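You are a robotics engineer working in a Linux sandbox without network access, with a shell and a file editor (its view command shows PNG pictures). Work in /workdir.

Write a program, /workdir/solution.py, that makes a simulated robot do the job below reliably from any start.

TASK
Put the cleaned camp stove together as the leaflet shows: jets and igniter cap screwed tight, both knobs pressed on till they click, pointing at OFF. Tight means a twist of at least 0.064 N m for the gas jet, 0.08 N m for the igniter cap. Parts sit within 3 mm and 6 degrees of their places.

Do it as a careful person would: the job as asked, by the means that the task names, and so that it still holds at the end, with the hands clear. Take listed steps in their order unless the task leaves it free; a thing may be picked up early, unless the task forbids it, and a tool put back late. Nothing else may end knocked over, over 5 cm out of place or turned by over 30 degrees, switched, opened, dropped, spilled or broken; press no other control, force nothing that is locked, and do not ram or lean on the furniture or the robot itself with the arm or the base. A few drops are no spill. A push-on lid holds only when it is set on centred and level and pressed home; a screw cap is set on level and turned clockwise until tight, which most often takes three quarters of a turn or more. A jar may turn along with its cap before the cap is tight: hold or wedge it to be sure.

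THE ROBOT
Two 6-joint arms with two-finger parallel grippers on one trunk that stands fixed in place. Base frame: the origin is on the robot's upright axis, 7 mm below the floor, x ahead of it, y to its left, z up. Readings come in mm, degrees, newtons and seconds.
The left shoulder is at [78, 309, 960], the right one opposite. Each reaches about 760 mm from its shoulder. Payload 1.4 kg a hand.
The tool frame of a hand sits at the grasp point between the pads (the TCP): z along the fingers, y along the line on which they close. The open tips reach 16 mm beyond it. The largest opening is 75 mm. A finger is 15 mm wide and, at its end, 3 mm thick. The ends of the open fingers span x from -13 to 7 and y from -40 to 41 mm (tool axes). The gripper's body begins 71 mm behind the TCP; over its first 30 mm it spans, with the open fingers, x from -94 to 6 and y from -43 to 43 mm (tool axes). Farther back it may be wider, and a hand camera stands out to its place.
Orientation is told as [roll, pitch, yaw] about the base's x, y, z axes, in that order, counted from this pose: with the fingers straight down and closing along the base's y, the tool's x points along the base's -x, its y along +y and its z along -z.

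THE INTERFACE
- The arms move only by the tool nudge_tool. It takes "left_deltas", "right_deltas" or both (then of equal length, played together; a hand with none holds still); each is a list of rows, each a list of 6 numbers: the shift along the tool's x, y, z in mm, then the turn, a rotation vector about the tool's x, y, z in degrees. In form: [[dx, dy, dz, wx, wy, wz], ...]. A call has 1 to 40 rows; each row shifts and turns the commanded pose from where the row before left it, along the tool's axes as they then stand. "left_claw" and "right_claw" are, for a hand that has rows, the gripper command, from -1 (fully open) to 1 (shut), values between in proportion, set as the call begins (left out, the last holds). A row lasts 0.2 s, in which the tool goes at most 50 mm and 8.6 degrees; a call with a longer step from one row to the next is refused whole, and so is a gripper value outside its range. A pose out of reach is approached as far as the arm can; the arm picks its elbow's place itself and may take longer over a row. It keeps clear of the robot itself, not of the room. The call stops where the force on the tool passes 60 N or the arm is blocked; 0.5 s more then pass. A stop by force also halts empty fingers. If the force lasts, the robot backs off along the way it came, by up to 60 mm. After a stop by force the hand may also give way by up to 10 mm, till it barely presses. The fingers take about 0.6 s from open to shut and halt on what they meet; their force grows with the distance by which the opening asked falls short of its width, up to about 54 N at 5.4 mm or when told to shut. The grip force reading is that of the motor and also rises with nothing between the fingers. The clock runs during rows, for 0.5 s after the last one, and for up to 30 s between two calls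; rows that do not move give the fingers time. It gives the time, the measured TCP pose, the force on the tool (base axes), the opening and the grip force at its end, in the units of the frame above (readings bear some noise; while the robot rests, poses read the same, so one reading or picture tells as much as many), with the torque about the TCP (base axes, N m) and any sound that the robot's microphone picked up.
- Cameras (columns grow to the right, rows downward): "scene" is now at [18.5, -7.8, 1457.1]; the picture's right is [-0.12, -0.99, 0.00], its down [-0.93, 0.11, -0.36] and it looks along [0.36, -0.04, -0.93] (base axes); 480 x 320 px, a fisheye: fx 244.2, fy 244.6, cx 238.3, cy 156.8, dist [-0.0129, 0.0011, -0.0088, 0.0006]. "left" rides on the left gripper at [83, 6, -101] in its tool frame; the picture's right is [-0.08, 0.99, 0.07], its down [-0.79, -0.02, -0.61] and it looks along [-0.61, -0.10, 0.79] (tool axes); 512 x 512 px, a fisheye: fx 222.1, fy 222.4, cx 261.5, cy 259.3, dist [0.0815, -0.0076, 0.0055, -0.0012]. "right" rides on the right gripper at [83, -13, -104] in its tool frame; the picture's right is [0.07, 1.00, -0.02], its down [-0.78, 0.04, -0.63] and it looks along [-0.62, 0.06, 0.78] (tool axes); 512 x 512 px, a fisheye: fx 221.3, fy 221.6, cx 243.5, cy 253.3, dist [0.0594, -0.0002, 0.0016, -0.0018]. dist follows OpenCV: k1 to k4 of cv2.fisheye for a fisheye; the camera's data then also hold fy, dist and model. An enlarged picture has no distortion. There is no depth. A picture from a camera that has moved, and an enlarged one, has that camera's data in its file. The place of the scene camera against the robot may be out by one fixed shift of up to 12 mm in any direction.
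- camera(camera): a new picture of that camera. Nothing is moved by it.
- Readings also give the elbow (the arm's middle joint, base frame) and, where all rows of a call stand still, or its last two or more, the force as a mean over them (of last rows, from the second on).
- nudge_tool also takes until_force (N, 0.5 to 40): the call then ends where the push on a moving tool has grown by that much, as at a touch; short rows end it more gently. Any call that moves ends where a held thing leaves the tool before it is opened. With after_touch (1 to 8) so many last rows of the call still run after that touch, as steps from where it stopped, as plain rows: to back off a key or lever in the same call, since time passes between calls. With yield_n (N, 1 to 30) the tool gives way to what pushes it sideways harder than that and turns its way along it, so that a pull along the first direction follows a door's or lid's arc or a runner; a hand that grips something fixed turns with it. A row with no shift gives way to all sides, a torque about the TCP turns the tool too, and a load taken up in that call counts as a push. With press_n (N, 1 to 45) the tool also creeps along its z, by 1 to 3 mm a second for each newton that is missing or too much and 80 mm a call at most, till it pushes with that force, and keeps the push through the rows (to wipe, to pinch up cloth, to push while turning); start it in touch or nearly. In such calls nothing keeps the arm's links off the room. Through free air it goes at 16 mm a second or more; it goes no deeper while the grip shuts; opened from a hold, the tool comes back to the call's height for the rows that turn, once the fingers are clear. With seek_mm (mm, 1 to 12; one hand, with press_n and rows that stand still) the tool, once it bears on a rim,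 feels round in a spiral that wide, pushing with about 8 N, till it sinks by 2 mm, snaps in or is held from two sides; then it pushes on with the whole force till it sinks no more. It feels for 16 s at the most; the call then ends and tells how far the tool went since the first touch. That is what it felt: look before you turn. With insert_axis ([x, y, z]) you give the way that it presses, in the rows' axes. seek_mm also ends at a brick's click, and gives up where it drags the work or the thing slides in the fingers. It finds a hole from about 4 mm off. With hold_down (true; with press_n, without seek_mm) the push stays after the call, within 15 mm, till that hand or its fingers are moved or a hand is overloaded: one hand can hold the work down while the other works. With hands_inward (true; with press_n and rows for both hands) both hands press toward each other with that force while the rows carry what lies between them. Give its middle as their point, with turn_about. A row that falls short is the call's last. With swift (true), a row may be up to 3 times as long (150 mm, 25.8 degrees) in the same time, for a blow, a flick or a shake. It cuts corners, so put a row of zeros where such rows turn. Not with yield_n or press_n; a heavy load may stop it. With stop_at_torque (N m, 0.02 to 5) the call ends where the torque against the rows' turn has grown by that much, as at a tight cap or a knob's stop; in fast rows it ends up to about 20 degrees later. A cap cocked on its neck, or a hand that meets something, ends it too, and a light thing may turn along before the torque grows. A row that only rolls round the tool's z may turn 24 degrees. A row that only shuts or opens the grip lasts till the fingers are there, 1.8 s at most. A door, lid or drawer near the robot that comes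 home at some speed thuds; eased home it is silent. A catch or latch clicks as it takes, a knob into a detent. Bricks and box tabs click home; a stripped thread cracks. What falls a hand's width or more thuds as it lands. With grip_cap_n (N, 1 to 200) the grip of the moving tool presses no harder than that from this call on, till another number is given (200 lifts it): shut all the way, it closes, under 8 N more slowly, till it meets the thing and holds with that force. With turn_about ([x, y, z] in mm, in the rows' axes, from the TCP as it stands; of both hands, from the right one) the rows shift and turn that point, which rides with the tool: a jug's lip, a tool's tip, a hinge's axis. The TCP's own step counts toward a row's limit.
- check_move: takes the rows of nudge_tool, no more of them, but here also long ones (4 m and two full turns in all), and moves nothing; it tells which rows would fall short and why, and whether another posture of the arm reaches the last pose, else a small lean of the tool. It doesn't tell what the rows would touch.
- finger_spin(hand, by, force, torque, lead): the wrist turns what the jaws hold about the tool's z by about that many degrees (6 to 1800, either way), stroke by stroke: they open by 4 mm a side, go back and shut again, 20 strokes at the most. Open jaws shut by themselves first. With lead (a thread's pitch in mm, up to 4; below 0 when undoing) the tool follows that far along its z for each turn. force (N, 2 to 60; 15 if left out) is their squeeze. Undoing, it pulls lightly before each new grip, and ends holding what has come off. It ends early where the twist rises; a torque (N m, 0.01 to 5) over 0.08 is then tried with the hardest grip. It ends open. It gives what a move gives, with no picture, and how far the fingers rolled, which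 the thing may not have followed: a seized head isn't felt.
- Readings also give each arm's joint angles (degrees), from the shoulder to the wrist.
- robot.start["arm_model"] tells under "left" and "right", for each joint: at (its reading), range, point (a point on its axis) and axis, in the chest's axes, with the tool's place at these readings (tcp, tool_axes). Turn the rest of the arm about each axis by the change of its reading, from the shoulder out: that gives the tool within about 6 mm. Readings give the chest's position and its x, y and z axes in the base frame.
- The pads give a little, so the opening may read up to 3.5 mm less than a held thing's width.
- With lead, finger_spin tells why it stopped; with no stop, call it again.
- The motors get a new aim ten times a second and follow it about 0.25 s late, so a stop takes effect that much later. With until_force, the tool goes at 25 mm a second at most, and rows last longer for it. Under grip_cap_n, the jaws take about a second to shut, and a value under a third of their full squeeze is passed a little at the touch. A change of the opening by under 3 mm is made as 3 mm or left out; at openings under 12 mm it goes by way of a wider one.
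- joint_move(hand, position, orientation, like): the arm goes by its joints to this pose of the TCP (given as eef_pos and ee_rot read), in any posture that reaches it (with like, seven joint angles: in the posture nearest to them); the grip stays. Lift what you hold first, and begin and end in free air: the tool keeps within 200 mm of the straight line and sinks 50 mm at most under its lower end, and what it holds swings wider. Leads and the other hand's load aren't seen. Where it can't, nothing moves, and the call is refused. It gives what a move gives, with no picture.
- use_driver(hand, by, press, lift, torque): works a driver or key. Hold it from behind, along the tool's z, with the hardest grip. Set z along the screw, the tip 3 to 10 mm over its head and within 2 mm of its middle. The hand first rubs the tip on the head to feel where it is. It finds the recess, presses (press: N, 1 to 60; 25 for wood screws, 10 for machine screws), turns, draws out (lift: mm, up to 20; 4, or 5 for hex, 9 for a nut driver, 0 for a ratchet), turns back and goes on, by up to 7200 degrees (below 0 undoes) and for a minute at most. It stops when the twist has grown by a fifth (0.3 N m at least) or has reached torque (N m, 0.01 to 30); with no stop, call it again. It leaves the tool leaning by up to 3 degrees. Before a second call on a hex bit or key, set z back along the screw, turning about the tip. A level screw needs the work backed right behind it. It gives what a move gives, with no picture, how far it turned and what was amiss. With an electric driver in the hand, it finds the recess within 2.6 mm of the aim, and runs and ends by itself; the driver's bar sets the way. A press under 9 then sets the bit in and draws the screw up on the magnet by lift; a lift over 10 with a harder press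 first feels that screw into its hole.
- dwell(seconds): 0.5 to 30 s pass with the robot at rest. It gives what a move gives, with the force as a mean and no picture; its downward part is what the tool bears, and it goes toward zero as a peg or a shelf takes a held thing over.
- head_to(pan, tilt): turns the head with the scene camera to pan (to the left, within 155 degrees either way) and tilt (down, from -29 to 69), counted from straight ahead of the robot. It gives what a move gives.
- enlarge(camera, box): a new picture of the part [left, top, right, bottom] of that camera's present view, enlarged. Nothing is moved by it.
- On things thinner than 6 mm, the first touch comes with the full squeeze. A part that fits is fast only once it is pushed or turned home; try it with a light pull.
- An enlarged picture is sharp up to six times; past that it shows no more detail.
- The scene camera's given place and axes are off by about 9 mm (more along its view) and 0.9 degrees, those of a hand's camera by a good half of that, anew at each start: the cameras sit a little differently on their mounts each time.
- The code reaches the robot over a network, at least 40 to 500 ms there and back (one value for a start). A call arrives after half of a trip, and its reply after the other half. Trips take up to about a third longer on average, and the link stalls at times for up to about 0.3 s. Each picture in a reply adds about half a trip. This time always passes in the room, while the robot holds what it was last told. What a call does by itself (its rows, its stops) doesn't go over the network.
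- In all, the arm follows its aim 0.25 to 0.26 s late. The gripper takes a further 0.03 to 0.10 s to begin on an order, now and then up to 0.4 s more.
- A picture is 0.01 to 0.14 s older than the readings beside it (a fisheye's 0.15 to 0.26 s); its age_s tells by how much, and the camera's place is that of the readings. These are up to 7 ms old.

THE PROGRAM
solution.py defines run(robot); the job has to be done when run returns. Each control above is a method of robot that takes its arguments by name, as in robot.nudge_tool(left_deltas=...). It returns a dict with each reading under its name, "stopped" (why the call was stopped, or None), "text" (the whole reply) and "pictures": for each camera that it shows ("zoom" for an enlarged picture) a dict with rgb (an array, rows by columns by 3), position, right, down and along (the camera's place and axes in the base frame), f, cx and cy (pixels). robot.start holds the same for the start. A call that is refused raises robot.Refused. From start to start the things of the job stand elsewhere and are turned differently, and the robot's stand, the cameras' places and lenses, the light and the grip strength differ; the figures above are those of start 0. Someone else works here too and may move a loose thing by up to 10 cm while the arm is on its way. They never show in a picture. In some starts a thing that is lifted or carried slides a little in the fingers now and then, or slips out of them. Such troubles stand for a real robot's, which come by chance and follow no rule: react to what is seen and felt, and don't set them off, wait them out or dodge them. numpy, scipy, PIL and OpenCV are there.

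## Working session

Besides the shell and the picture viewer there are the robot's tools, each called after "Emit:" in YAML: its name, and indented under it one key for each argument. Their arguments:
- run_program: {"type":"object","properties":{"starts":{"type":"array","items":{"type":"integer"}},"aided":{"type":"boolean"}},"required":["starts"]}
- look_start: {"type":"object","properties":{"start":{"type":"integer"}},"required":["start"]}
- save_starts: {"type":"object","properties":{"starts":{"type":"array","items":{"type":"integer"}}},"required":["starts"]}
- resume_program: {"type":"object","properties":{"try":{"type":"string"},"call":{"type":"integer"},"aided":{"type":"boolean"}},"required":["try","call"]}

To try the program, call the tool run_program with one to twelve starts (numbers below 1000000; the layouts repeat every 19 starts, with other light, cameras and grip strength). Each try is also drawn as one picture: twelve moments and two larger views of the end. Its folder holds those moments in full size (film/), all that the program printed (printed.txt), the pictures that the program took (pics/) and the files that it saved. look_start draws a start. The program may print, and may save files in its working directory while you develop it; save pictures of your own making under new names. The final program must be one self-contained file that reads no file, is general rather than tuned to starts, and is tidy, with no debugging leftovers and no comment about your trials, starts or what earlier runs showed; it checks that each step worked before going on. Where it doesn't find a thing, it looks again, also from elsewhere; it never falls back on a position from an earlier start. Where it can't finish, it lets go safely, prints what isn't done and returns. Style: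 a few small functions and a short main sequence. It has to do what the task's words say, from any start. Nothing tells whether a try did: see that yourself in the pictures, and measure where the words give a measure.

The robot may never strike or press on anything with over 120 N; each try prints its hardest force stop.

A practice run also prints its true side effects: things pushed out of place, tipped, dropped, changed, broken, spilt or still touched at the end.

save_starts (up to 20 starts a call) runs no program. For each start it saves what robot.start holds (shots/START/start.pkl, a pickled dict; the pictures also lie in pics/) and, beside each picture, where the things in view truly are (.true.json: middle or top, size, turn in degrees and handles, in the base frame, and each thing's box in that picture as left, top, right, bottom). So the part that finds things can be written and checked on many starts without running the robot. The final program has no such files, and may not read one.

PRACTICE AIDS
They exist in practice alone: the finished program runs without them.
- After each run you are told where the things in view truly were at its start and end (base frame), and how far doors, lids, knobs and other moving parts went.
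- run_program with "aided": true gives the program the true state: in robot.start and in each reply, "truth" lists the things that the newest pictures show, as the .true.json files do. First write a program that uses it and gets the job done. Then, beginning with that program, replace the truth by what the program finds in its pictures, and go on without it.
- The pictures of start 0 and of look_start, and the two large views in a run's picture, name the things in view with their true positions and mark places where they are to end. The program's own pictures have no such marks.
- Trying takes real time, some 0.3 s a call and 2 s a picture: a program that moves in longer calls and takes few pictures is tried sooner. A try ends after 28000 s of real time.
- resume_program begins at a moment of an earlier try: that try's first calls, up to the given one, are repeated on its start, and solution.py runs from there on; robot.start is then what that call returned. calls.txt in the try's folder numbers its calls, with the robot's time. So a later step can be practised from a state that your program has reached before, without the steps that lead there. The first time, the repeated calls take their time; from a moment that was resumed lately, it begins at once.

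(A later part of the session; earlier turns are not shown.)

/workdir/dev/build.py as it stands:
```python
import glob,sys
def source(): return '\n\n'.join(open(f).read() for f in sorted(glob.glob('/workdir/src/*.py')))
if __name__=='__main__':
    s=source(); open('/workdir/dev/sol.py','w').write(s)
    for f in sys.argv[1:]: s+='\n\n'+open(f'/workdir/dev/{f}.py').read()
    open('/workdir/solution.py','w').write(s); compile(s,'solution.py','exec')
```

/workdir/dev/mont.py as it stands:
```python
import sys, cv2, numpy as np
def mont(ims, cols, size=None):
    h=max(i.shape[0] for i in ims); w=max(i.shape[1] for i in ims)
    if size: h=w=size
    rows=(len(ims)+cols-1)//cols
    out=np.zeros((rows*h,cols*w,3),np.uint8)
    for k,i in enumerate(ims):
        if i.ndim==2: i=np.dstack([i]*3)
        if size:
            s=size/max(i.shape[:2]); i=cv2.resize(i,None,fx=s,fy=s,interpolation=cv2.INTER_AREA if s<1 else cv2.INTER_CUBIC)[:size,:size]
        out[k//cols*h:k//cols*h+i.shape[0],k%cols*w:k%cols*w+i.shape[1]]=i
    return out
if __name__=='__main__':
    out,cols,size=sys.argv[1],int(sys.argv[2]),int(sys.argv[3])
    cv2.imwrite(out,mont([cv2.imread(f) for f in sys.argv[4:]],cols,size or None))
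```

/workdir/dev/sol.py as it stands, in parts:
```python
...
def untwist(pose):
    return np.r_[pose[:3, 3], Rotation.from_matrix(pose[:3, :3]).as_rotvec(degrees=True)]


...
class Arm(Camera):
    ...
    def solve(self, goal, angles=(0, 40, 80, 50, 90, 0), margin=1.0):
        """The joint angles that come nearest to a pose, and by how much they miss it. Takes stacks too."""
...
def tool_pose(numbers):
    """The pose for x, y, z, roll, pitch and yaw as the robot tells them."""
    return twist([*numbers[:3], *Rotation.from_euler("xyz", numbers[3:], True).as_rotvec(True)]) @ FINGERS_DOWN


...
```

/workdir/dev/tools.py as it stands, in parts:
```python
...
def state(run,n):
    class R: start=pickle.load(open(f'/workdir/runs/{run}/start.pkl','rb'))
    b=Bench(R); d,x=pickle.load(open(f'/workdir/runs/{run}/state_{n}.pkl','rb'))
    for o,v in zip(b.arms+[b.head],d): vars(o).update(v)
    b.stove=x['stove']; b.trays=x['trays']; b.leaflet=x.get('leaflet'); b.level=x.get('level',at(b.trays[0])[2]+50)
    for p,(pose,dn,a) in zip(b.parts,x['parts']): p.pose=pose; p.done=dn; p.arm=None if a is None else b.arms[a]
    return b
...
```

Emit:
run_program:
  starts: [22,38,23,28,34,20]
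  aided: true

```text
start 22: the program ran to its end; ended at 890 s after 547 calls; force stops 1, the hardest at 60 N; side effects: none; picture: runs/035_start22/film.png
truly, at the start (base frame, mm): camp stove middle [581.0, -14.0, 786.0], turned -93.0 degrees; small burner head middle [551.0, 266.0, 764.0], turned 75.0 degrees; small flame ring middle [456.0, 352.0, 764.0], turned 78.0 degrees; small burner cap middle [441.0, 285.0, 761.0], turned 79.0 degrees; pan support middle [677.0, 294.0, 780.0], turned -6.0 degrees; large burner head middle [509.0, -333.0, 764.0], turned -65.0 degrees; large flame ring middle [430.0, -295.0, 764.0], turned 116.0 degrees; large burner cap middle [418.0, -385.0, 761.0], turned 60.0 degrees; pan support middle [645.0, -322.0, 780.0], turned 72.0 degrees; gas jet middle [519.0, 224.0, 761.0], turned -73.0 degrees; gas knob middle [438.0, 215.0, 767.0], turned -107.0 degrees; gas knob middle [430.0, -232.0, 767.0], turned -122.0 degrees; igniter cap middle [547.0, 357.0, 763.0], turned 129.0 degrees; beige parts tray middle [560.0, -324.0, 755.0], turned -93.0 degrees; beige parts tray middle [590.0, 295.0, 755.0], turned -93.0 degrees
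truly, at the end (base frame, mm): camp stove middle [579.0, -12.0, 786.0], turned -94.0 degrees; small burner head middle [606.0, 63.0, 809.0], turned -93.0 degrees; small flame ring middle [603.0, 67.0, 823.0], turned 23.0 degrees; small burner cap middle [602.0, 67.0, 836.0], turned 57.0 degrees; pan support middle [603.0, 69.0, 825.0], turned -4.0 degrees; large burner head middle [595.0, -99.0, 809.0], turned -93.0 degrees; large flame ring middle [593.0, -95.0, 823.0], turned 116.0 degrees; large burner cap middle [594.0, -95.0, 836.0], turned 122.0 degrees; pan support middle [592.0, -95.0, 825.0], turned 86.0 degrees; gas knob middle [498.0, 76.0, 812.0], turned -94.0 degrees; gas knob middle [487.0, -88.0, 812.0], turned -94.0 degrees; igniter cap middle [492.0, -6.0, 809.0], turned 126.0 degrees; beige parts tray middle [560.0, -324.0, 755.0], turned -93.0 degrees; beige parts tray middle [588.0, 295.0, 755.0], turned -93.0 degrees

start 38: the program ran to its end; ended at 752 s after 387 calls; force stops 0; side effects: none; picture: runs/035_start38/film.png
truly, at the start (base frame, mm): camp stove middle [572.0, -49.0, 795.0], turned 13.0 degrees; small burner head middle [567.0, 199.0, 772.0], turned -14.0 degrees; small flame ring middle [473.0, 224.0, 773.0], turned 39.0 degrees; small burner cap middle [457.0, 306.0, 770.0], turned 98.0 degrees; pan support middle [689.0, 214.0, 789.0], turned 104.0 degrees; large burner head middle [528.0, -342.0, 772.0], turned 40.0 degrees; large flame ring middle [444.0, -347.0, 773.0], turned -77.0 degrees; large burner cap middle [418.0, -458.0, 770.0], turned 165.0 degrees; pan support middle [657.0, -346.0, 789.0], turned -174.0 degrees; gas jet middle [535.0, 154.0, 770.0], turned -117.0 degrees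; gas knob middle [458.0, 129.0, 775.0], turned -42.0 degrees; gas knob middle [419.0, -276.0, 775.0], turned 147.0 degrees; igniter cap middle [532.0, 295.0, 772.0], turned -23.0 degrees; beige parts tray middle [560.0, -370.0, 764.0], turned -92.0 degrees; beige parts tray middle [594.0, 232.0, 764.0], turned -85.0 degrees
truly, at the end (base frame, mm): camp stove middle [517.0, -45.0, 795.0], turned 14.0 degrees; small burner head middle [436.0, -41.0, 817.0], turned 13.0 degrees; small flame ring middle [433.0, -46.0, 832.0], turned -41.0 degrees; small burner cap middle [457.0, 306.0, 770.0], turned 98.0 degrees; pan support middle [689.0, 214.0, 789.0], turned 104.0 degrees; large burner head middle [595.0, -4.0, 817.0], turned 13.0 degrees; large flame ring middle [593.0, -8.0, 832.0], turned -23.0 degrees; large burner cap middle [446.0, -395.0, 791.0], turned 159.0 degrees; pan support middle [702.0, -322.0, 812.0], turned 177.0 degrees; gas knob middle [458.0, 129.0, 775.0], turned -42.0 degrees; gas jet middle [433.0, -47.0, 819.0], turned -146.0 degrees; gas knob middle [477.0, -216.0, 820.0], turned 138.0 degrees; igniter cap middle [532.0, 295.0, 772.0], turned -23.0 degrees; beige parts tray middle [601.0, -328.0, 789.0], turned -100.0 degrees; beige parts tray middle [594.0, 232.0, 764.0], turned -85.0 degrees
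Stopped because the small pan support is not in sight. Not put on: small burner cap, large burner cap, small pan support, large pan support, igniter cap, small gas knob, large gas knob.

start 23: the program ran to its end; ended at 1152 s after 714 calls; force stops 0; side effects: none; picture: runs/035_start23/film.png
truly, at the start (base frame, mm): camp stove middle [538.0, 92.0, 789.0], turned 1.0 degrees; small burner head middle [464.0, 335.0, 767.0], turned 14.0 degrees; small flame ring middle [369.0, 429.0, 767.0], turned -147.0 degrees; small burner cap middle [402.0, 323.0, 764.0], turned 111.0 degrees; pan support middle [610.0, 326.0, 783.0], turned -84.0 degrees; large burner head middle [503.0, -223.0, 767.0], turned 14.0 degrees; large flame ring middle [421.0, -315.0, 767.0], turned -117.0 degrees; large burner cap middle [386.0, -238.0, 764.0], turned 162.0 degrees; pan support middle [608.0, -243.0, 783.0], turned -9.0 degrees; gas jet middle [461.0, 257.0, 764.0], turned 114.0 degrees; gas knob middle [369.0, 282.0, 770.0], turned -91.0 degrees; gas jet middle [462.0, -152.0, 764.0], turned -42.0 degrees; gas knob middle [409.0, -184.0, 770.0], turned -26.0 degrees; igniter cap middle [485.0, 429.0, 766.0], turned 13.0 degrees; beige parts tray middle [512.0, 362.0, 758.0], turned -87.0 degrees; beige parts tray middle [530.0, -247.0, 758.0], turned -86.0 degrees
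truly, at the end (base frame, mm): camp stove middle [497.0, 97.0, 789.0], turned 0.0 degrees; small burner head middle [418.0, 118.0, 812.0], turned 0.0 degrees; small flame ring middle [415.0, 114.0, 826.0], turned -139.0 degrees; small burner cap middle [414.0, 114.0, 839.0], turned 98.0 degrees; pan support middle [579.0, 116.0, 828.0], turned -90.0 degrees; large burner head middle [582.0, 118.0, 812.0], turned 1.0 degrees; large flame ring middle [579.0, 115.0, 826.0], turned 40.0 degrees; large burner cap middle [578.0, 114.0, 839.0], turned -77.0 degrees; pan support middle [415.0, 115.0, 828.0], turned 90.0 degrees; gas knob middle [579.0, 9.0, 816.0], turned -24.0 degrees; gas knob middle [409.0, -183.0, 770.0], turned -26.0 degrees; igniter cap middle [497.0, 9.0, 811.0], turned -23.0 degrees; beige parts tray middle [512.0, 362.0, 758.0], turned -87.0 degrees; beige parts tray middle [530.0, -247.0, 758.0], turned -86.0 degrees
Stopped because the right arm can press no harder. Not put on: small gas knob, large gas knob.

start 28: the program ran to its end; ended at 1277 s after 640 calls; force stops 0; side effects: none; picture: runs/035_start28/film.png
truly, at the start (base frame, mm): camp stove middle [537.0, 55.0, 789.0], turned 179.0 degrees; small burner head middle [493.0, 328.0, 766.0], turned 19.0 degrees; small flame ring middle [431.0, 342.0, 767.0], turned 164.0 degrees; small burner cap middle [403.0, 422.0, 763.0], turned -68.0 degrees; pan support middle [628.0, 325.0, 783.0], turned 89.0 degrees; large burner head middle [467.0, -224.0, 766.0], turned 89.0 degrees; large flame ring middle [392.0, -266.0, 767.0], turned -159.0 degrees; large burner cap middle [396.0, -186.0, 763.0], turned 6.0 degrees; pan support middle [613.0, -244.0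, 783.0], turned 58.0 degrees; gas jet middle [514.0, 271.0, 764.0], turned 7.0 degrees; gas knob middle [399.0, 276.0, 769.0], turned -123.0 degrees; gas jet middle [480.0, -153.0, 764.0], turned 116.0 degrees; gas knob middle [409.0, -119.0, 769.0], turned 106.0 degrees; igniter cap middle [513.0, 423.0, 766.0], turned -70.0 degrees; beige parts tray middle [529.0, -239.0, 758.0], turned -101.0 degrees; beige parts tray middle [540.0, 362.0, 758.0], turned -91.0 degrees
truly, at the end (base frame, mm): camp stove middle [515.0, 54.0, 789.0], turned 179.0 degrees; small burner head middle [593.0, 30.0, 811.0], turned 179.0 degrees; small flame ring middle [597.0, 34.0, 826.0], turned 155.0 degrees; small burner cap middle [598.0, 33.0, 838.0], turned -118.0 degrees; pan support middle [597.0, 34.0, 828.0], turned 89.0 degrees; large burner head middle [429.0, 34.0, 811.0], turned 179.0 degrees; large flame ring middle [432.0, 36.0, 826.0], turned -117.0 degrees; large burner cap middle [432.0, 36.0, 838.0], turned 48.0 degrees; pan support middle [432.0, 37.0, 828.0], turned 89.0 degrees; gas knob middle [598.0, 141.0, 814.0], turned 180.0 degrees; gas knob middle [434.0, 143.0, 814.0], turned 178.0 degrees; igniter cap middle [516.0, 142.0, 811.0], turned -145.0 degrees; beige parts tray middle [540.0, 362.0, 758.0], turned -91.0 degrees; beige parts tray middle [529.0, -239.0, 758.0], turned -101.0 degrees

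start 34: the program ran to its end; ended at 856 s after 502 calls; force stops 0; side effects: none; picture: runs/035_start34/film.png
truly, at the start (base frame, mm): camp stove middle [613.0, -76.0, 781.0], turned -177.0 degrees; small burner head middle [548.0, 233.0, 758.0], turned 50.0 degrees; small flame ring middle [462.0, 311.0, 759.0], turned 96.0 degrees; small burner cap middle [488.0, 199.0, 756.0], turned 91.0 degrees; pan support middle [688.0, 232.0, 775.0], turned -161.0 degrees; large burner head middle [526.0, -345.0, 758.0], turned -129.0 degrees; large flame ring middle [431.0, -343.0, 759.0], turned -172.0 degrees; large burner cap middle [460.0, -415.0, 756.0], turned -52.0 degrees; pan support middle [650.0, -343.0, 775.0], turned -108.0 degrees; gas knob middle [492.0, 131.0, 761.0], turned 49.0 degrees; gas jet middle [512.0, -288.0, 756.0], turned 105.0 degrees; gas knob middle [432.0, -275.0, 761.0], turned -113.0 degrees; igniter cap middle [580.0, 289.0, 758.0], turned -100.0 degrees; beige parts tray middle [574.0, -358.0, 750.0], turned -92.0 degrees
truly, at the end (base frame, mm): camp stove middle [557.0, -77.0, 781.0], turned -178.0 degrees; small burner head middle [637.0, -96.0, 803.0], turned 180.0 degrees; small flame ring middle [641.0, -92.0, 818.0], turned -89.0 degrees; small burner cap middle [640.0, -92.0, 831.0], turned 120.0 degrees; pan support middle [601.0, 205.0, 775.0], turned -151.0 degrees; large burner head middle [474.0, -102.0, 803.0], turned -177.0 degrees; large flame ring middle [476.0, -99.0, 818.0], turned -139.0 degrees; large burner cap middle [461.0, -415.0, 756.0], turned -52.0 degrees; pan support middle [650.0, -343.0, 775.0], turned -108.0 degrees; gas jet middle [476.0, -99.0, 805.0], turned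 72.0 degrees; gas knob middle [423.0, 78.0, 761.0], turned 100.0 degrees; gas jet middle [640.0, -92.0, 805.0], turned 140.0 degrees; gas knob middle [432.0, -275.0, 761.0], turned -113.0 degrees; igniter cap middle [487.0, 247.0, 758.0], turned -91.0 degrees; beige parts tray middle [574.0, -358.0, 750.0], turned -92.0 degrees; beige parts tray middle [529.0, 200.0, 750.0], turned -75.0 degrees
Stopped because the small burner cap is not where it was expected. Not put on: small burner cap, large burner cap, small pan support, large pan support, igniter cap, small gas knob, large gas knob.

start 20: the program ran to its end; ended at 382 s after 176 calls; force stops 0; side effects: none; picture: runs/035_start20/film.png
truly, at the start (base frame, mm): camp stove middle [488.0, -130.0, 795.0], turned -97.0 degrees; small burner head middle [495.0, 184.0, 773.0], turned -21.0 degrees; small flame ring middle [430.0, 273.0, 773.0], turned 86.0 degrees; small burner cap middle [415.0, 177.0, 770.0], turned -113.0 degrees; pan support middle [624.0, 127.0, 789.0], turned 0.0 degrees; large burner head middle [432.0, -443.0, 773.0], turned -115.0 degrees; large flame ring middle [347.0, -427.0, 773.0], turned -103.0 degrees; large burner cap middle [351.0, -515.0, 770.0], turned -76.0 degrees; pan support middle [581.0, -410.0, 789.0], turned 73.0 degrees; gas jet middle [505.0, 84.0, 770.0], turned -151.0 degrees; gas knob middle [426.0, 101.0, 776.0], turned -28.0 degrees; gas jet middle [465.0, -350.0, 770.0], turned -20.0 degrees; gas knob middle [385.0, -338.0, 776.0], turned -157.0 degrees; igniter cap middle [507.0, 261.0, 772.0], turned 134.0 degrees; beige parts tray middle [483.0, -444.0, 764.0], turned -97.0 degrees; beige parts tray middle [550.0, 171.0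, 764.0], turned -97.0 degrees
truly, at the end (base frame, mm): camp stove middle [488.0, -130.0, 795.0], turned -97.0 degrees; small burner head middle [568.0, -64.0, 828.0], turned -35.0 degrees; small flame ring middle [430.0, 273.0, 773.0], turned 86.0 degrees; small burner cap middle [415.0, 177.0, 770.0], turned -113.0 degrees; pan support middle [624.0, 127.0, 789.0], turned 0.0 degrees; large burner head middle [432.0, -443.0, 773.0], turned -115.0 degrees; large flame ring middle [347.0, -427.0, 773.0], turned -103.0 degrees; large burner cap middle [351.0, -515.0, 770.0], turned -76.0 degrees; pan support middle [581.0, -410.0, 789.0], turned 73.0 degrees; gas jet middle [516.0, -51.0, 819.0], turned -162.0 degrees; gas knob middle [426.0, 101.0, 776.0], turned -28.0 degrees; gas jet middle [497.0, -214.0, 819.0], turned 21.0 degrees; gas knob middle [385.0, -338.0, 776.0], turned -157.0 degrees; igniter cap middle [507.0, 261.0, 772.0], turned 134.0 degrees; beige parts tray middle [483.0, -444.0, 764.0], turned -97.0 degrees
Stopped because a pose was out of reach. Not put on: small burner head, large burner head, small flame ring, large flame ring, small burner cap, large burner cap, small pan support, large pan support, igniter cap, small gas knob, large gas knob.
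```

```bash
cd /workdir; dev/S 035
```

```text
== 035_start20
[8 t7] ('ANCHOR', array([-2.57, -8.61, -10.1 , -0. , 0. , -0.18]))
[95 t199] tight 1230 true [0.2 -0.1 -0.2 -65.]
[146 t320] tight 1360 true [0.3 0.9 -0.2 118.]
[170 t368] TEXT nudge_tool stopped in row 12 (left hand): the arm was blocked
[171 t369] TROUBLE stopped in row 12 (left hand): the arm was blocked
[174 t375] TEXT nudge_tool left hand out of reach, approached as far as the arm can: row 1 (row 1: the arm can't take that pose from this posture; short by 0.0 mm and 3.0
sjet[0.2 -0.1 -0.2 -65.] ljet[0.3 0.9 -0.2 118.] 
hovers 3 stopovers 0
== 035_start22
[7 t6] ('ANCHOR', array([-3.23, -0.64, -5.05, 0. , 0. , 0.56]))
[106 t196] tight 1350 true [-0.1 0.4 0.8 -11.]
[187 t359] tight 1720 true [0.2 -1. 0.8 -140.]
[337 t589] TEXT nudge_tool stopped in row 8 (right hand): the force on the tool passed its limit at 60 N (the readings are from after the stop)
[338 t589] TROUBLE stopped in row 8 (right hand): the force on the tool passed its limit at 60 N (the readings are from after the stop)
[474 t799] tight 1150 true [1.2 -0.4 1. -140.]
[505 t839] snap at 18
[533 t877] snap at 12
sjet[-0.1 0.4 0.8 -11.] ljet[0.2 -1. 0.8 -140.] shead[0.2 0.2 0. -1.] lhead[-1.5 -0.4 0. -0.] sring[-0.1 0.4 -0.7 116.] lring[-0.8 -1. -0.7 -152.] scap[2. -0.5 -0.7 151.] lcap[-1.2 2.4 -0.7 -143.] ssupport[-1.4 -1.1 0. 90.] lsupport[-0.1 0.5 0. 180.] icap[1.2 -0.4 1. -140.] sknob[-0.1 0.8 1. -0.] lknob[0.2 1.2 1. -0.] 
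hovers 14 stopovers 1
== 035_start23
[7 t6] ('ANCHOR', array([1.05, -12.33, -6.83, 0. , 0. , -0.57]))
[42 t72] PULL left [453.69 120.23 824.38 0. -5. 10.] [-34. 0. 0.]
[160 t259] tight 1330 true [0.3 0.3 -0.2 -159.]
[213 t365] tight 1230 true [0.3 0.1 -0.2 4.]
[500 t799] tight 1080 true [0.5 0.7 0. -24.]
[546 t881] TEXT nudge_tool stopped in row 25 (left hand): the arm was blocked
[547 t882] TROUBLE stopped in row 25 (left hand): the arm was blocked
[571 t919] TROUBLE the large gas knob is not where it was expected
[622 t1003] TROUBLE the stove is not where it was expected
[711 t1144] TROUBLE the right arm can press no harder
ljet[0.3 0.3 -0.2 -159.] sjet[0.3 0.1 -0.2 4.] lhead[-1. 0.7 0. 1.] shead[-0.1 -0.5 0. 1.] lring[-0.7 0.3 -0.7 41.] sring[0.3 -0.9 -0.7 -139.] lcap[-0.7 -0.7 -0.7 -77.] scap[-1.7 -1.8 -0.7 98.] lsupport[1.3 0.2 0. -90.] ssupport[0.3 -0.9 0. 90.] icap[0.5 0.7 0. -24.] 
hovers 15 stopovers 6
== 035_start28
[8 t7] ('ANCHOR', array([-13.04, 0.04, -15.67, 0. , 0. , 0.08]))
[43 t89] PULL left [441.02 38.64 833.22 -0. -5. -10.] [-18. 0. 0.]
[154 t305] tight 1130 true [-0.3 0.3 -0.2 167.]
[197 t419] tight 1110 true [-0.3 0.1 -0.2 -22.]
[350 t746] TROUBLE the small burner cap is not where it was expected
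[392 t809] TROUBLE the small burner cap is not where it was expected
[558 t1133] tight 1170 true [0.5 -0.3 0. 36.]
[590 t1190] snap at 30
[626 t1258] snap at 36
sjet[-0.3 0.3 -0.2 167.] ljet[-0.3 0.1 -0.2 -22.] shead[0.1 1.8 0. -0.] lhead[0.1 1.7 0. -0.] sring[0.6 1.3 -0.7 -26.] lring[0.7 1.1 -0.7 64.] scap[-1.4 2.2 -0.7 63.] lcap[1.7 2.2 -0.7 -131.] ssupport[-0.4 1.3 0. -90.] lsupport[0.7 1.1 0. -90.] icap[0.5 -0.3 0. 36.] sknob[0.5 -0.7 0. 1.] lknob[0.5 0.1 0. -1.] 
hovers 21 stopovers 1
== 035_start34
[8 t7] ('ANCHOR', array([-4.25, 1.24, -13.19, 0. , -0. , -1.]))
[43 t78] PULL right [524.56 -100.25 823.61 -0. -20. 20.] [-58. 0. 0.]
[177 t305] tight 1150 true [0.6 -0.4 -0.2 -42.]
[236 t435] tight 1230 true [-0.3 -0.1 -0.2 -110.]
[278 t524] TROUBLE the right hand is held up on its way
[389 t688] TROUBLE the small burner cap is not where it was expected
[410 t717] TROUBLE the right hand is held up on its way
[452 t783] TEXT nudge_tool right hand out of reach, approached as far as the arm can: row 9 (row 9: the arm can't take that pose from this posture; short by 12.0 mm and 1
[453 t784] TROUBLE a pose was out of reach
[499 t845] TROUBLE the small burner cap is not where it was expected
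sjet[0.6 -0.4 -0.2 -42.] ljet[-0.3 -0.1 -0.2 -110.] shead[-0.7 -0.1 0. 1.] lhead[-0.7 0.3 0. 0.] sring[-1.5 -1.4 -0.7 96.] lring[-0.3 -0.1 -0.7 39.] 
hovers 9 stopovers 2
== 035_start38
[7 t5] ('ANCHOR', array([-8.7 , -12.61, -6.06, 0. , 0. , -0.1]))
[42 t86] PULL right [491.44 -36.77 830.32 0. -15. 30.] [-58. 0. 0.]
[181 t346] tight 1220 true [0.9 0.2 -0.2 -112.]
[238 t488] tight 1360 true [0. 0.1 -0.2 -160.]
[355 t711] TROUBLE the large burner cap is not where it was expected
ljet[0.9 0.2 -0.2 -112.] sjet[0. 0.1 -0.2 -160.] lhead[0. -0.8 0. -1.] shead[-0.6 0. 0. -1.] lring[0.7 -0.8 -0.7 -37.] sring[0.3 1.1 -0.7 -55.] 
hovers 8 stopovers 1
```

```bash
cd /workdir; dev/R 035_start38 340 390 | grep -v "fit#.*find_\|again" | cut -c1-200; echo; dev/R 035_start20 150 180
```

```text
[340 t680] fit#154 trace_part 0.75 [-0.05 -0.26 0.38 -0.97 0.3 0.01]
[340 t680] seen large burner cap [1.1 -4.8 2.9 0. 1.] to go [0.52 -2.12 4.19]
[342 t683] fit#155 trace_part 0.73 [-0.44 -0.25 0.23 -0.98 0.29 0.02]
[342 t683] seen large burner cap [0.7 -5.1 3.1 0. 1.] to go [-2.17 0.09 2.65]
[344 t685] fit#156 trace_part 0.75 [0.32 0.9 -0.18 -0.99 0.34 0.02]
[344 t685] seen large burner cap [1. -4.2 2.9 0. 1.] to go [0.69 0.74 2.01]
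[347 t694] fit#157 trace_part 0.70 [-0.32 0. -0.21 0.07 0.84 -0.18]
[347 t694] held 59.7 [-0.1 -3.5 5.6 0. 2.3] rose [-3.24 1.55 15.84]
[348 t696] stage [0. -0. 0.] [-0.26 0.34 15.16]
[349 t699] stage [0. -0. 0.] [-3.65 -5.5 -12.23]
[352 t706] PLAN large burner cap right 4.0 4.0 [447. -380. 789. 0. -35. -11.] HOME [593. 3. 864. -0. -35. 34.]
[353 t708] stage [0. -0. 0.] [0.39 -0.04 2.63]
[354 t711] stage [0. -0. 0.] [-2.78 0.42 -0.34]
[355 t711] fit#158 trace_part 0.33 [-4.65 -1.08 23.53 0.58 -1.26 -0.02]
[355 t711] fit#159 trace_part 0.49 [-2.83 0.07 24. 5.04 -4.74 0.09]
[355 t711] TROUBLE the large burner cap is not where it was expected
[362 t720] stove [np.float64(0.69), np.float64(0.18)]
[369 t720] spot small pan support 1.05 [15.4 -5.7 -12.3 -0.2 0.]
[375 t731] spot small pan support 1.07 [19.7 -7.7 -17. 0.4 0.]
[381 t740] spot small pan support 1.11 [20.2 -8.2 -17. 0.4 0.]
[387 t748] spot small pan support 1.07 [18.5 -7.4 -17. 0.6 0.]

[150 t326] fit#45 attempt 0.68 [-0.61 2.63 0.62 -0.25 0.04 0.53]
[150 t326] fit#46 trace_part 0.63 [-0.18 -0.45 0.8 -0.24 0.06 -0.16]
[150 t326] LEFT large gas jet gap [0.5 -0.1 0.8 -0. -0.2 -0.2] true [0.3 0.9 -0.2 118.] sc [0.68 0.63]
[150 t326] STATE 150
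[150 t326] PLAN small burner head left 3.2 3.2 [495. 177. 795. -0. -25. 19.] HOME [520. -49. 841. -0. -25. -56.]
[152 t332] stage [0. 0. 0.] [0.16 2.18 -0.29]
[153 t336] stage [0. -0. 0.] [-1.17 2.62 -0.51]
[154 t336] fit#47 trace_part 0.57 [0.3 3.38 -0.99 0.25 0.14 -0.42]
[154 t336] fit#48 trace_part 0.57 [0.28 3.41 -0.98 0.33 0.18 -0.44]
[157 t340] fit#49 trace_part 0.61 [1.41 1.7 -0.27 0.24 -0.06 0.11]
[157 t340] seen small burner head [2.9 4.7 -1.6 -0.3 0.2] to go [1.11 3.41 -1.04]
[159 t343] fit#50 trace_part 0.60 [0.38 0.74 0.16 0.27 -0.09 0.26]
[159 t343] seen small burner head [3.3 5.4 -1.4 -0.1 0.3] to go [1.22 2.03 -0.37]
[162 t347] fit#51 trace_part 0.47 [-0.37 -1.96 0.88 0.13 -0.27 -0.41]
[162 t347] fit#52 trace_part 0.48 [-0.56 -2.02 0.96 0.1 -0.24 -0.41]
[162 t347] held 45.4 [1.6 2.3 0.4 -0.6 1.1] rose [-4.61 -1.34 25.23]
[163 t350] stage [0. -0. 0.] [2.61 1.58 4.77]
[164 t353] stage [0. -0. 0.] [1.66 2.06 3.74]
[166 t353] fit#53 attempt 0.64 [3.95 -2.48 2.15 -0.18 -0.4 -0.44]
[166 t353] fit#54 attempt 0.64 [3.94 -2.48 2.16 -0.19 -0.41 -0.44]
[166 t353] fit#55 attempt 0.64 [0. 0. -0. -0.18 -0.4 0.]
[166 t353] fit#56 trace_part 0.58 [0.75 -1.59 0.01 -2.22 -1.13 -0.72]
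[166 t353] fit#57 trace_part 0.57 [0.9 -1.97 -0.16 -2.44 -1.18 -0.65]
[166 t353] hover gap [1.5 -5.4 17.9 0.5 -1.7 -0.4] true [-0.9 -7.4 19. -0.] sc [0.58 0.57]
[169 t362] fit#58 attempt 0.61 [2.29 -0.78 -0.89 -0.1 -0.54 -0.13]
[169 t362] fit#59 trace_part 0.43 [-1.06 2.07 1.57 -3.07 -1.96 -2.5]
[169 t362] fit#60 trace_part 0.67 [0.51 -0.92 0.39 -6.99 -3.81 -2.84]
[169 t362] lowered gap [2.4 3.1 3.8 5.4 -6.9 -2.5] true [-0. 1. 0. -3.] sc [0.43 0.67] F [2.9 -2.3 5.3] M [-0.05 -0.1 0.11] lag [-0.09 -0.01 4.27 -0.07 -0.17 -0.27] open 45.1 ff 48.4
[170 t368] TEXT nudge_tool stopped in row 12 (left hand): the arm was blocked; the commanded pose is now the measured one
[171 t369] TROUBLE stopped in row 12 (left hand): the arm was blocked; the commanded pose is now the measured one
[172 t371] stage [82.34 -66.23 84.3] [-111.73 88.01 -85.56]
[174 t375] TEXT nudge_tool left hand out of reach, approached as far as the arm can: row 1 (row 1: the arm can't take that pose from this posture; short by 0.0 mm and 3.0 degrees)
```

View /workdir/runs/035_start38/film.png

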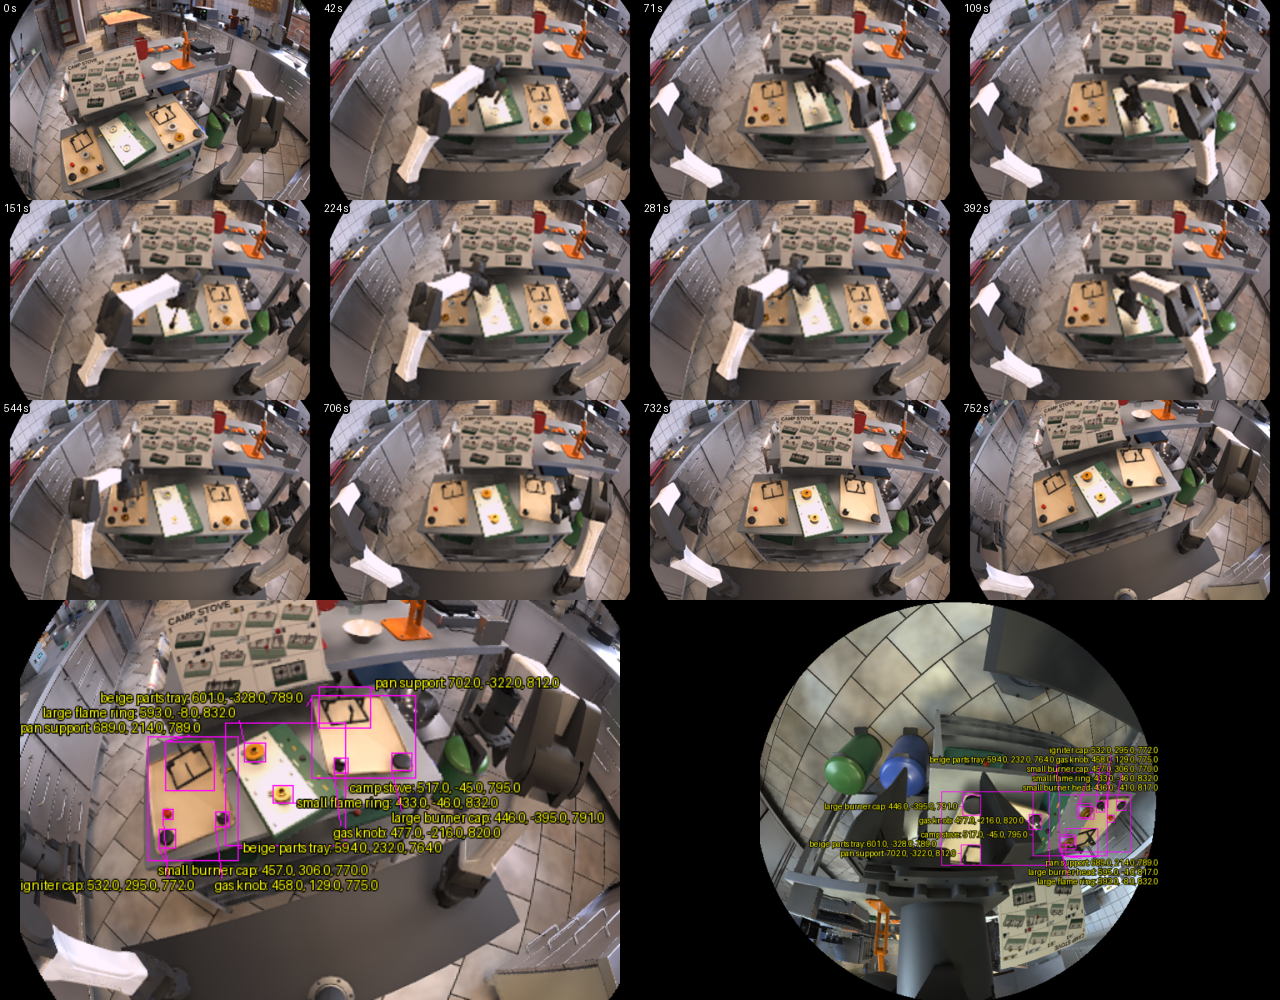

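```bash
cd /workdir && grep "PLAN large burner cap" runs/035_start38/log.txt; for r in runs/03[35]_*; do grep "PLAN\|held" $r/log.txt | awk '/PLAN/{n=$4" "$5" "$6} /\] held/{print n, $4}'; done | sort | awk '{k=$1" "$2" "$3; a[k]=a[k]" "$NF} END{for(k in a) print k":"a[k]}' | sort; ls runs/035_start20 runs/035_start20/pics | head -30; cd dev; python3 -c "
from tools import *
b=state('035_start20',150); a=b.arms[0]; print(a.offsets,a.low,a.high, untwist(a.base))
for p in ([520,-49,841,0,-25,-56],[520,-49,860,0,-25,-56],[526,-53,860,0,-25,-56]):
    q,m=a.solve(tool_pose(np.array(p,float))); print(q,q-a.offsets,m)
"
```

```text
[331 t660] PLAN large burner cap right 10.6 8.9 [ 424. -445.  788.    0.    0.   -3.] STOPOVER [ 450. -390.  788.    0.    0.  -10.]
[352 t706] PLAN large burner cap right 4.0 4.0 [ 447. -380.  789.    0.  -35.  -11.] HOME [593.   3. 864.  -0. -35.  34.]
igniter cap left: 24.8 24.8 24.8 25.0 25.0 25.2
igniter cap right: 25.0
large burner cap: 56.2 56.6 56.7 56.9 57.0 57.0 57.1 59.7
large burner head: 56.2 56.3 56.4 56.6 56.6 56.6 56.8 56.9 57.1
large flame ring: 56.2 56.2 56.7 56.8 56.9 56.9 56.9 57.0
large gas jet: 12.5 12.6 12.9 12.9 12.9 12.9 13.0 13.0
large gas knob: 32.2 32.4 32.6 32.6 32.6 32.6 32.6 32.8 32.8 32.9 33.0
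large pan support: 5.5 5.6 5.6 5.6 5.9 5.9
small burner cap: 45.2 45.2 45.2 45.4 45.5 45.5 45.9 45.9 46.0 46.2
small burner head: 45.2 45.4 45.4 45.4 45.4 45.5 45.5 45.6 45.6 45.8 45.8 46.0 46.1
small flame ring: 44.5 44.5 44.8 44.8 45.1 45.6 45.8 45.9 45.9
small gas jet: 12.5 12.5 12.5 12.6 12.9 12.9 13.0 13.0
small gas knob: 32.2 32.6 32.9 33.0 33.1
small pan support: 5.5 5.6 5.6 5.8 5.9
runs/035_start20:
calls.txt
dbg
film
film.png
log.txt
pics
printed.txt
solution.py
start.pkl
state_150.pkl
state_43.pkl
state_99.pkl

runs/035_start20/pics:
000_left.json
000_left.png
000_right.json
000_right.png
000_scene.json
000_scene.png
007_scene.json
007_scene.png
008_zoom.json
008_zoom.png
009_zoom.json
009_zoom.png
010_zoom.json
010_zoom.png
011_zoom.json
[-0.32  0.11  0.3   3.11 -0.21 -1.05] [-148.  -88.   18.  -88.    2. -118.] [173. 118. 175.  88. 178. 118.] [25.44  3.27  8.07  0.38 -0.31  0.01]
[ 37.14  60.35  48.61  47.21  81.7  -17.  ] [ 37.46  60.24  48.31  44.1   81.91 -15.95] 0.00013097641744519512
[ 37.12  59.93  45.09  51.15  81.69 -17.02] [ 37.44  59.82  44.79  48.05  81.9  -15.96] 0.0002678082357580857
[ 37.08  63.25  38.72  54.21  81.67 -17.06] [ 37.39  63.14  38.42  51.11  81.89 -16.01] 0.0017249671204386295
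```

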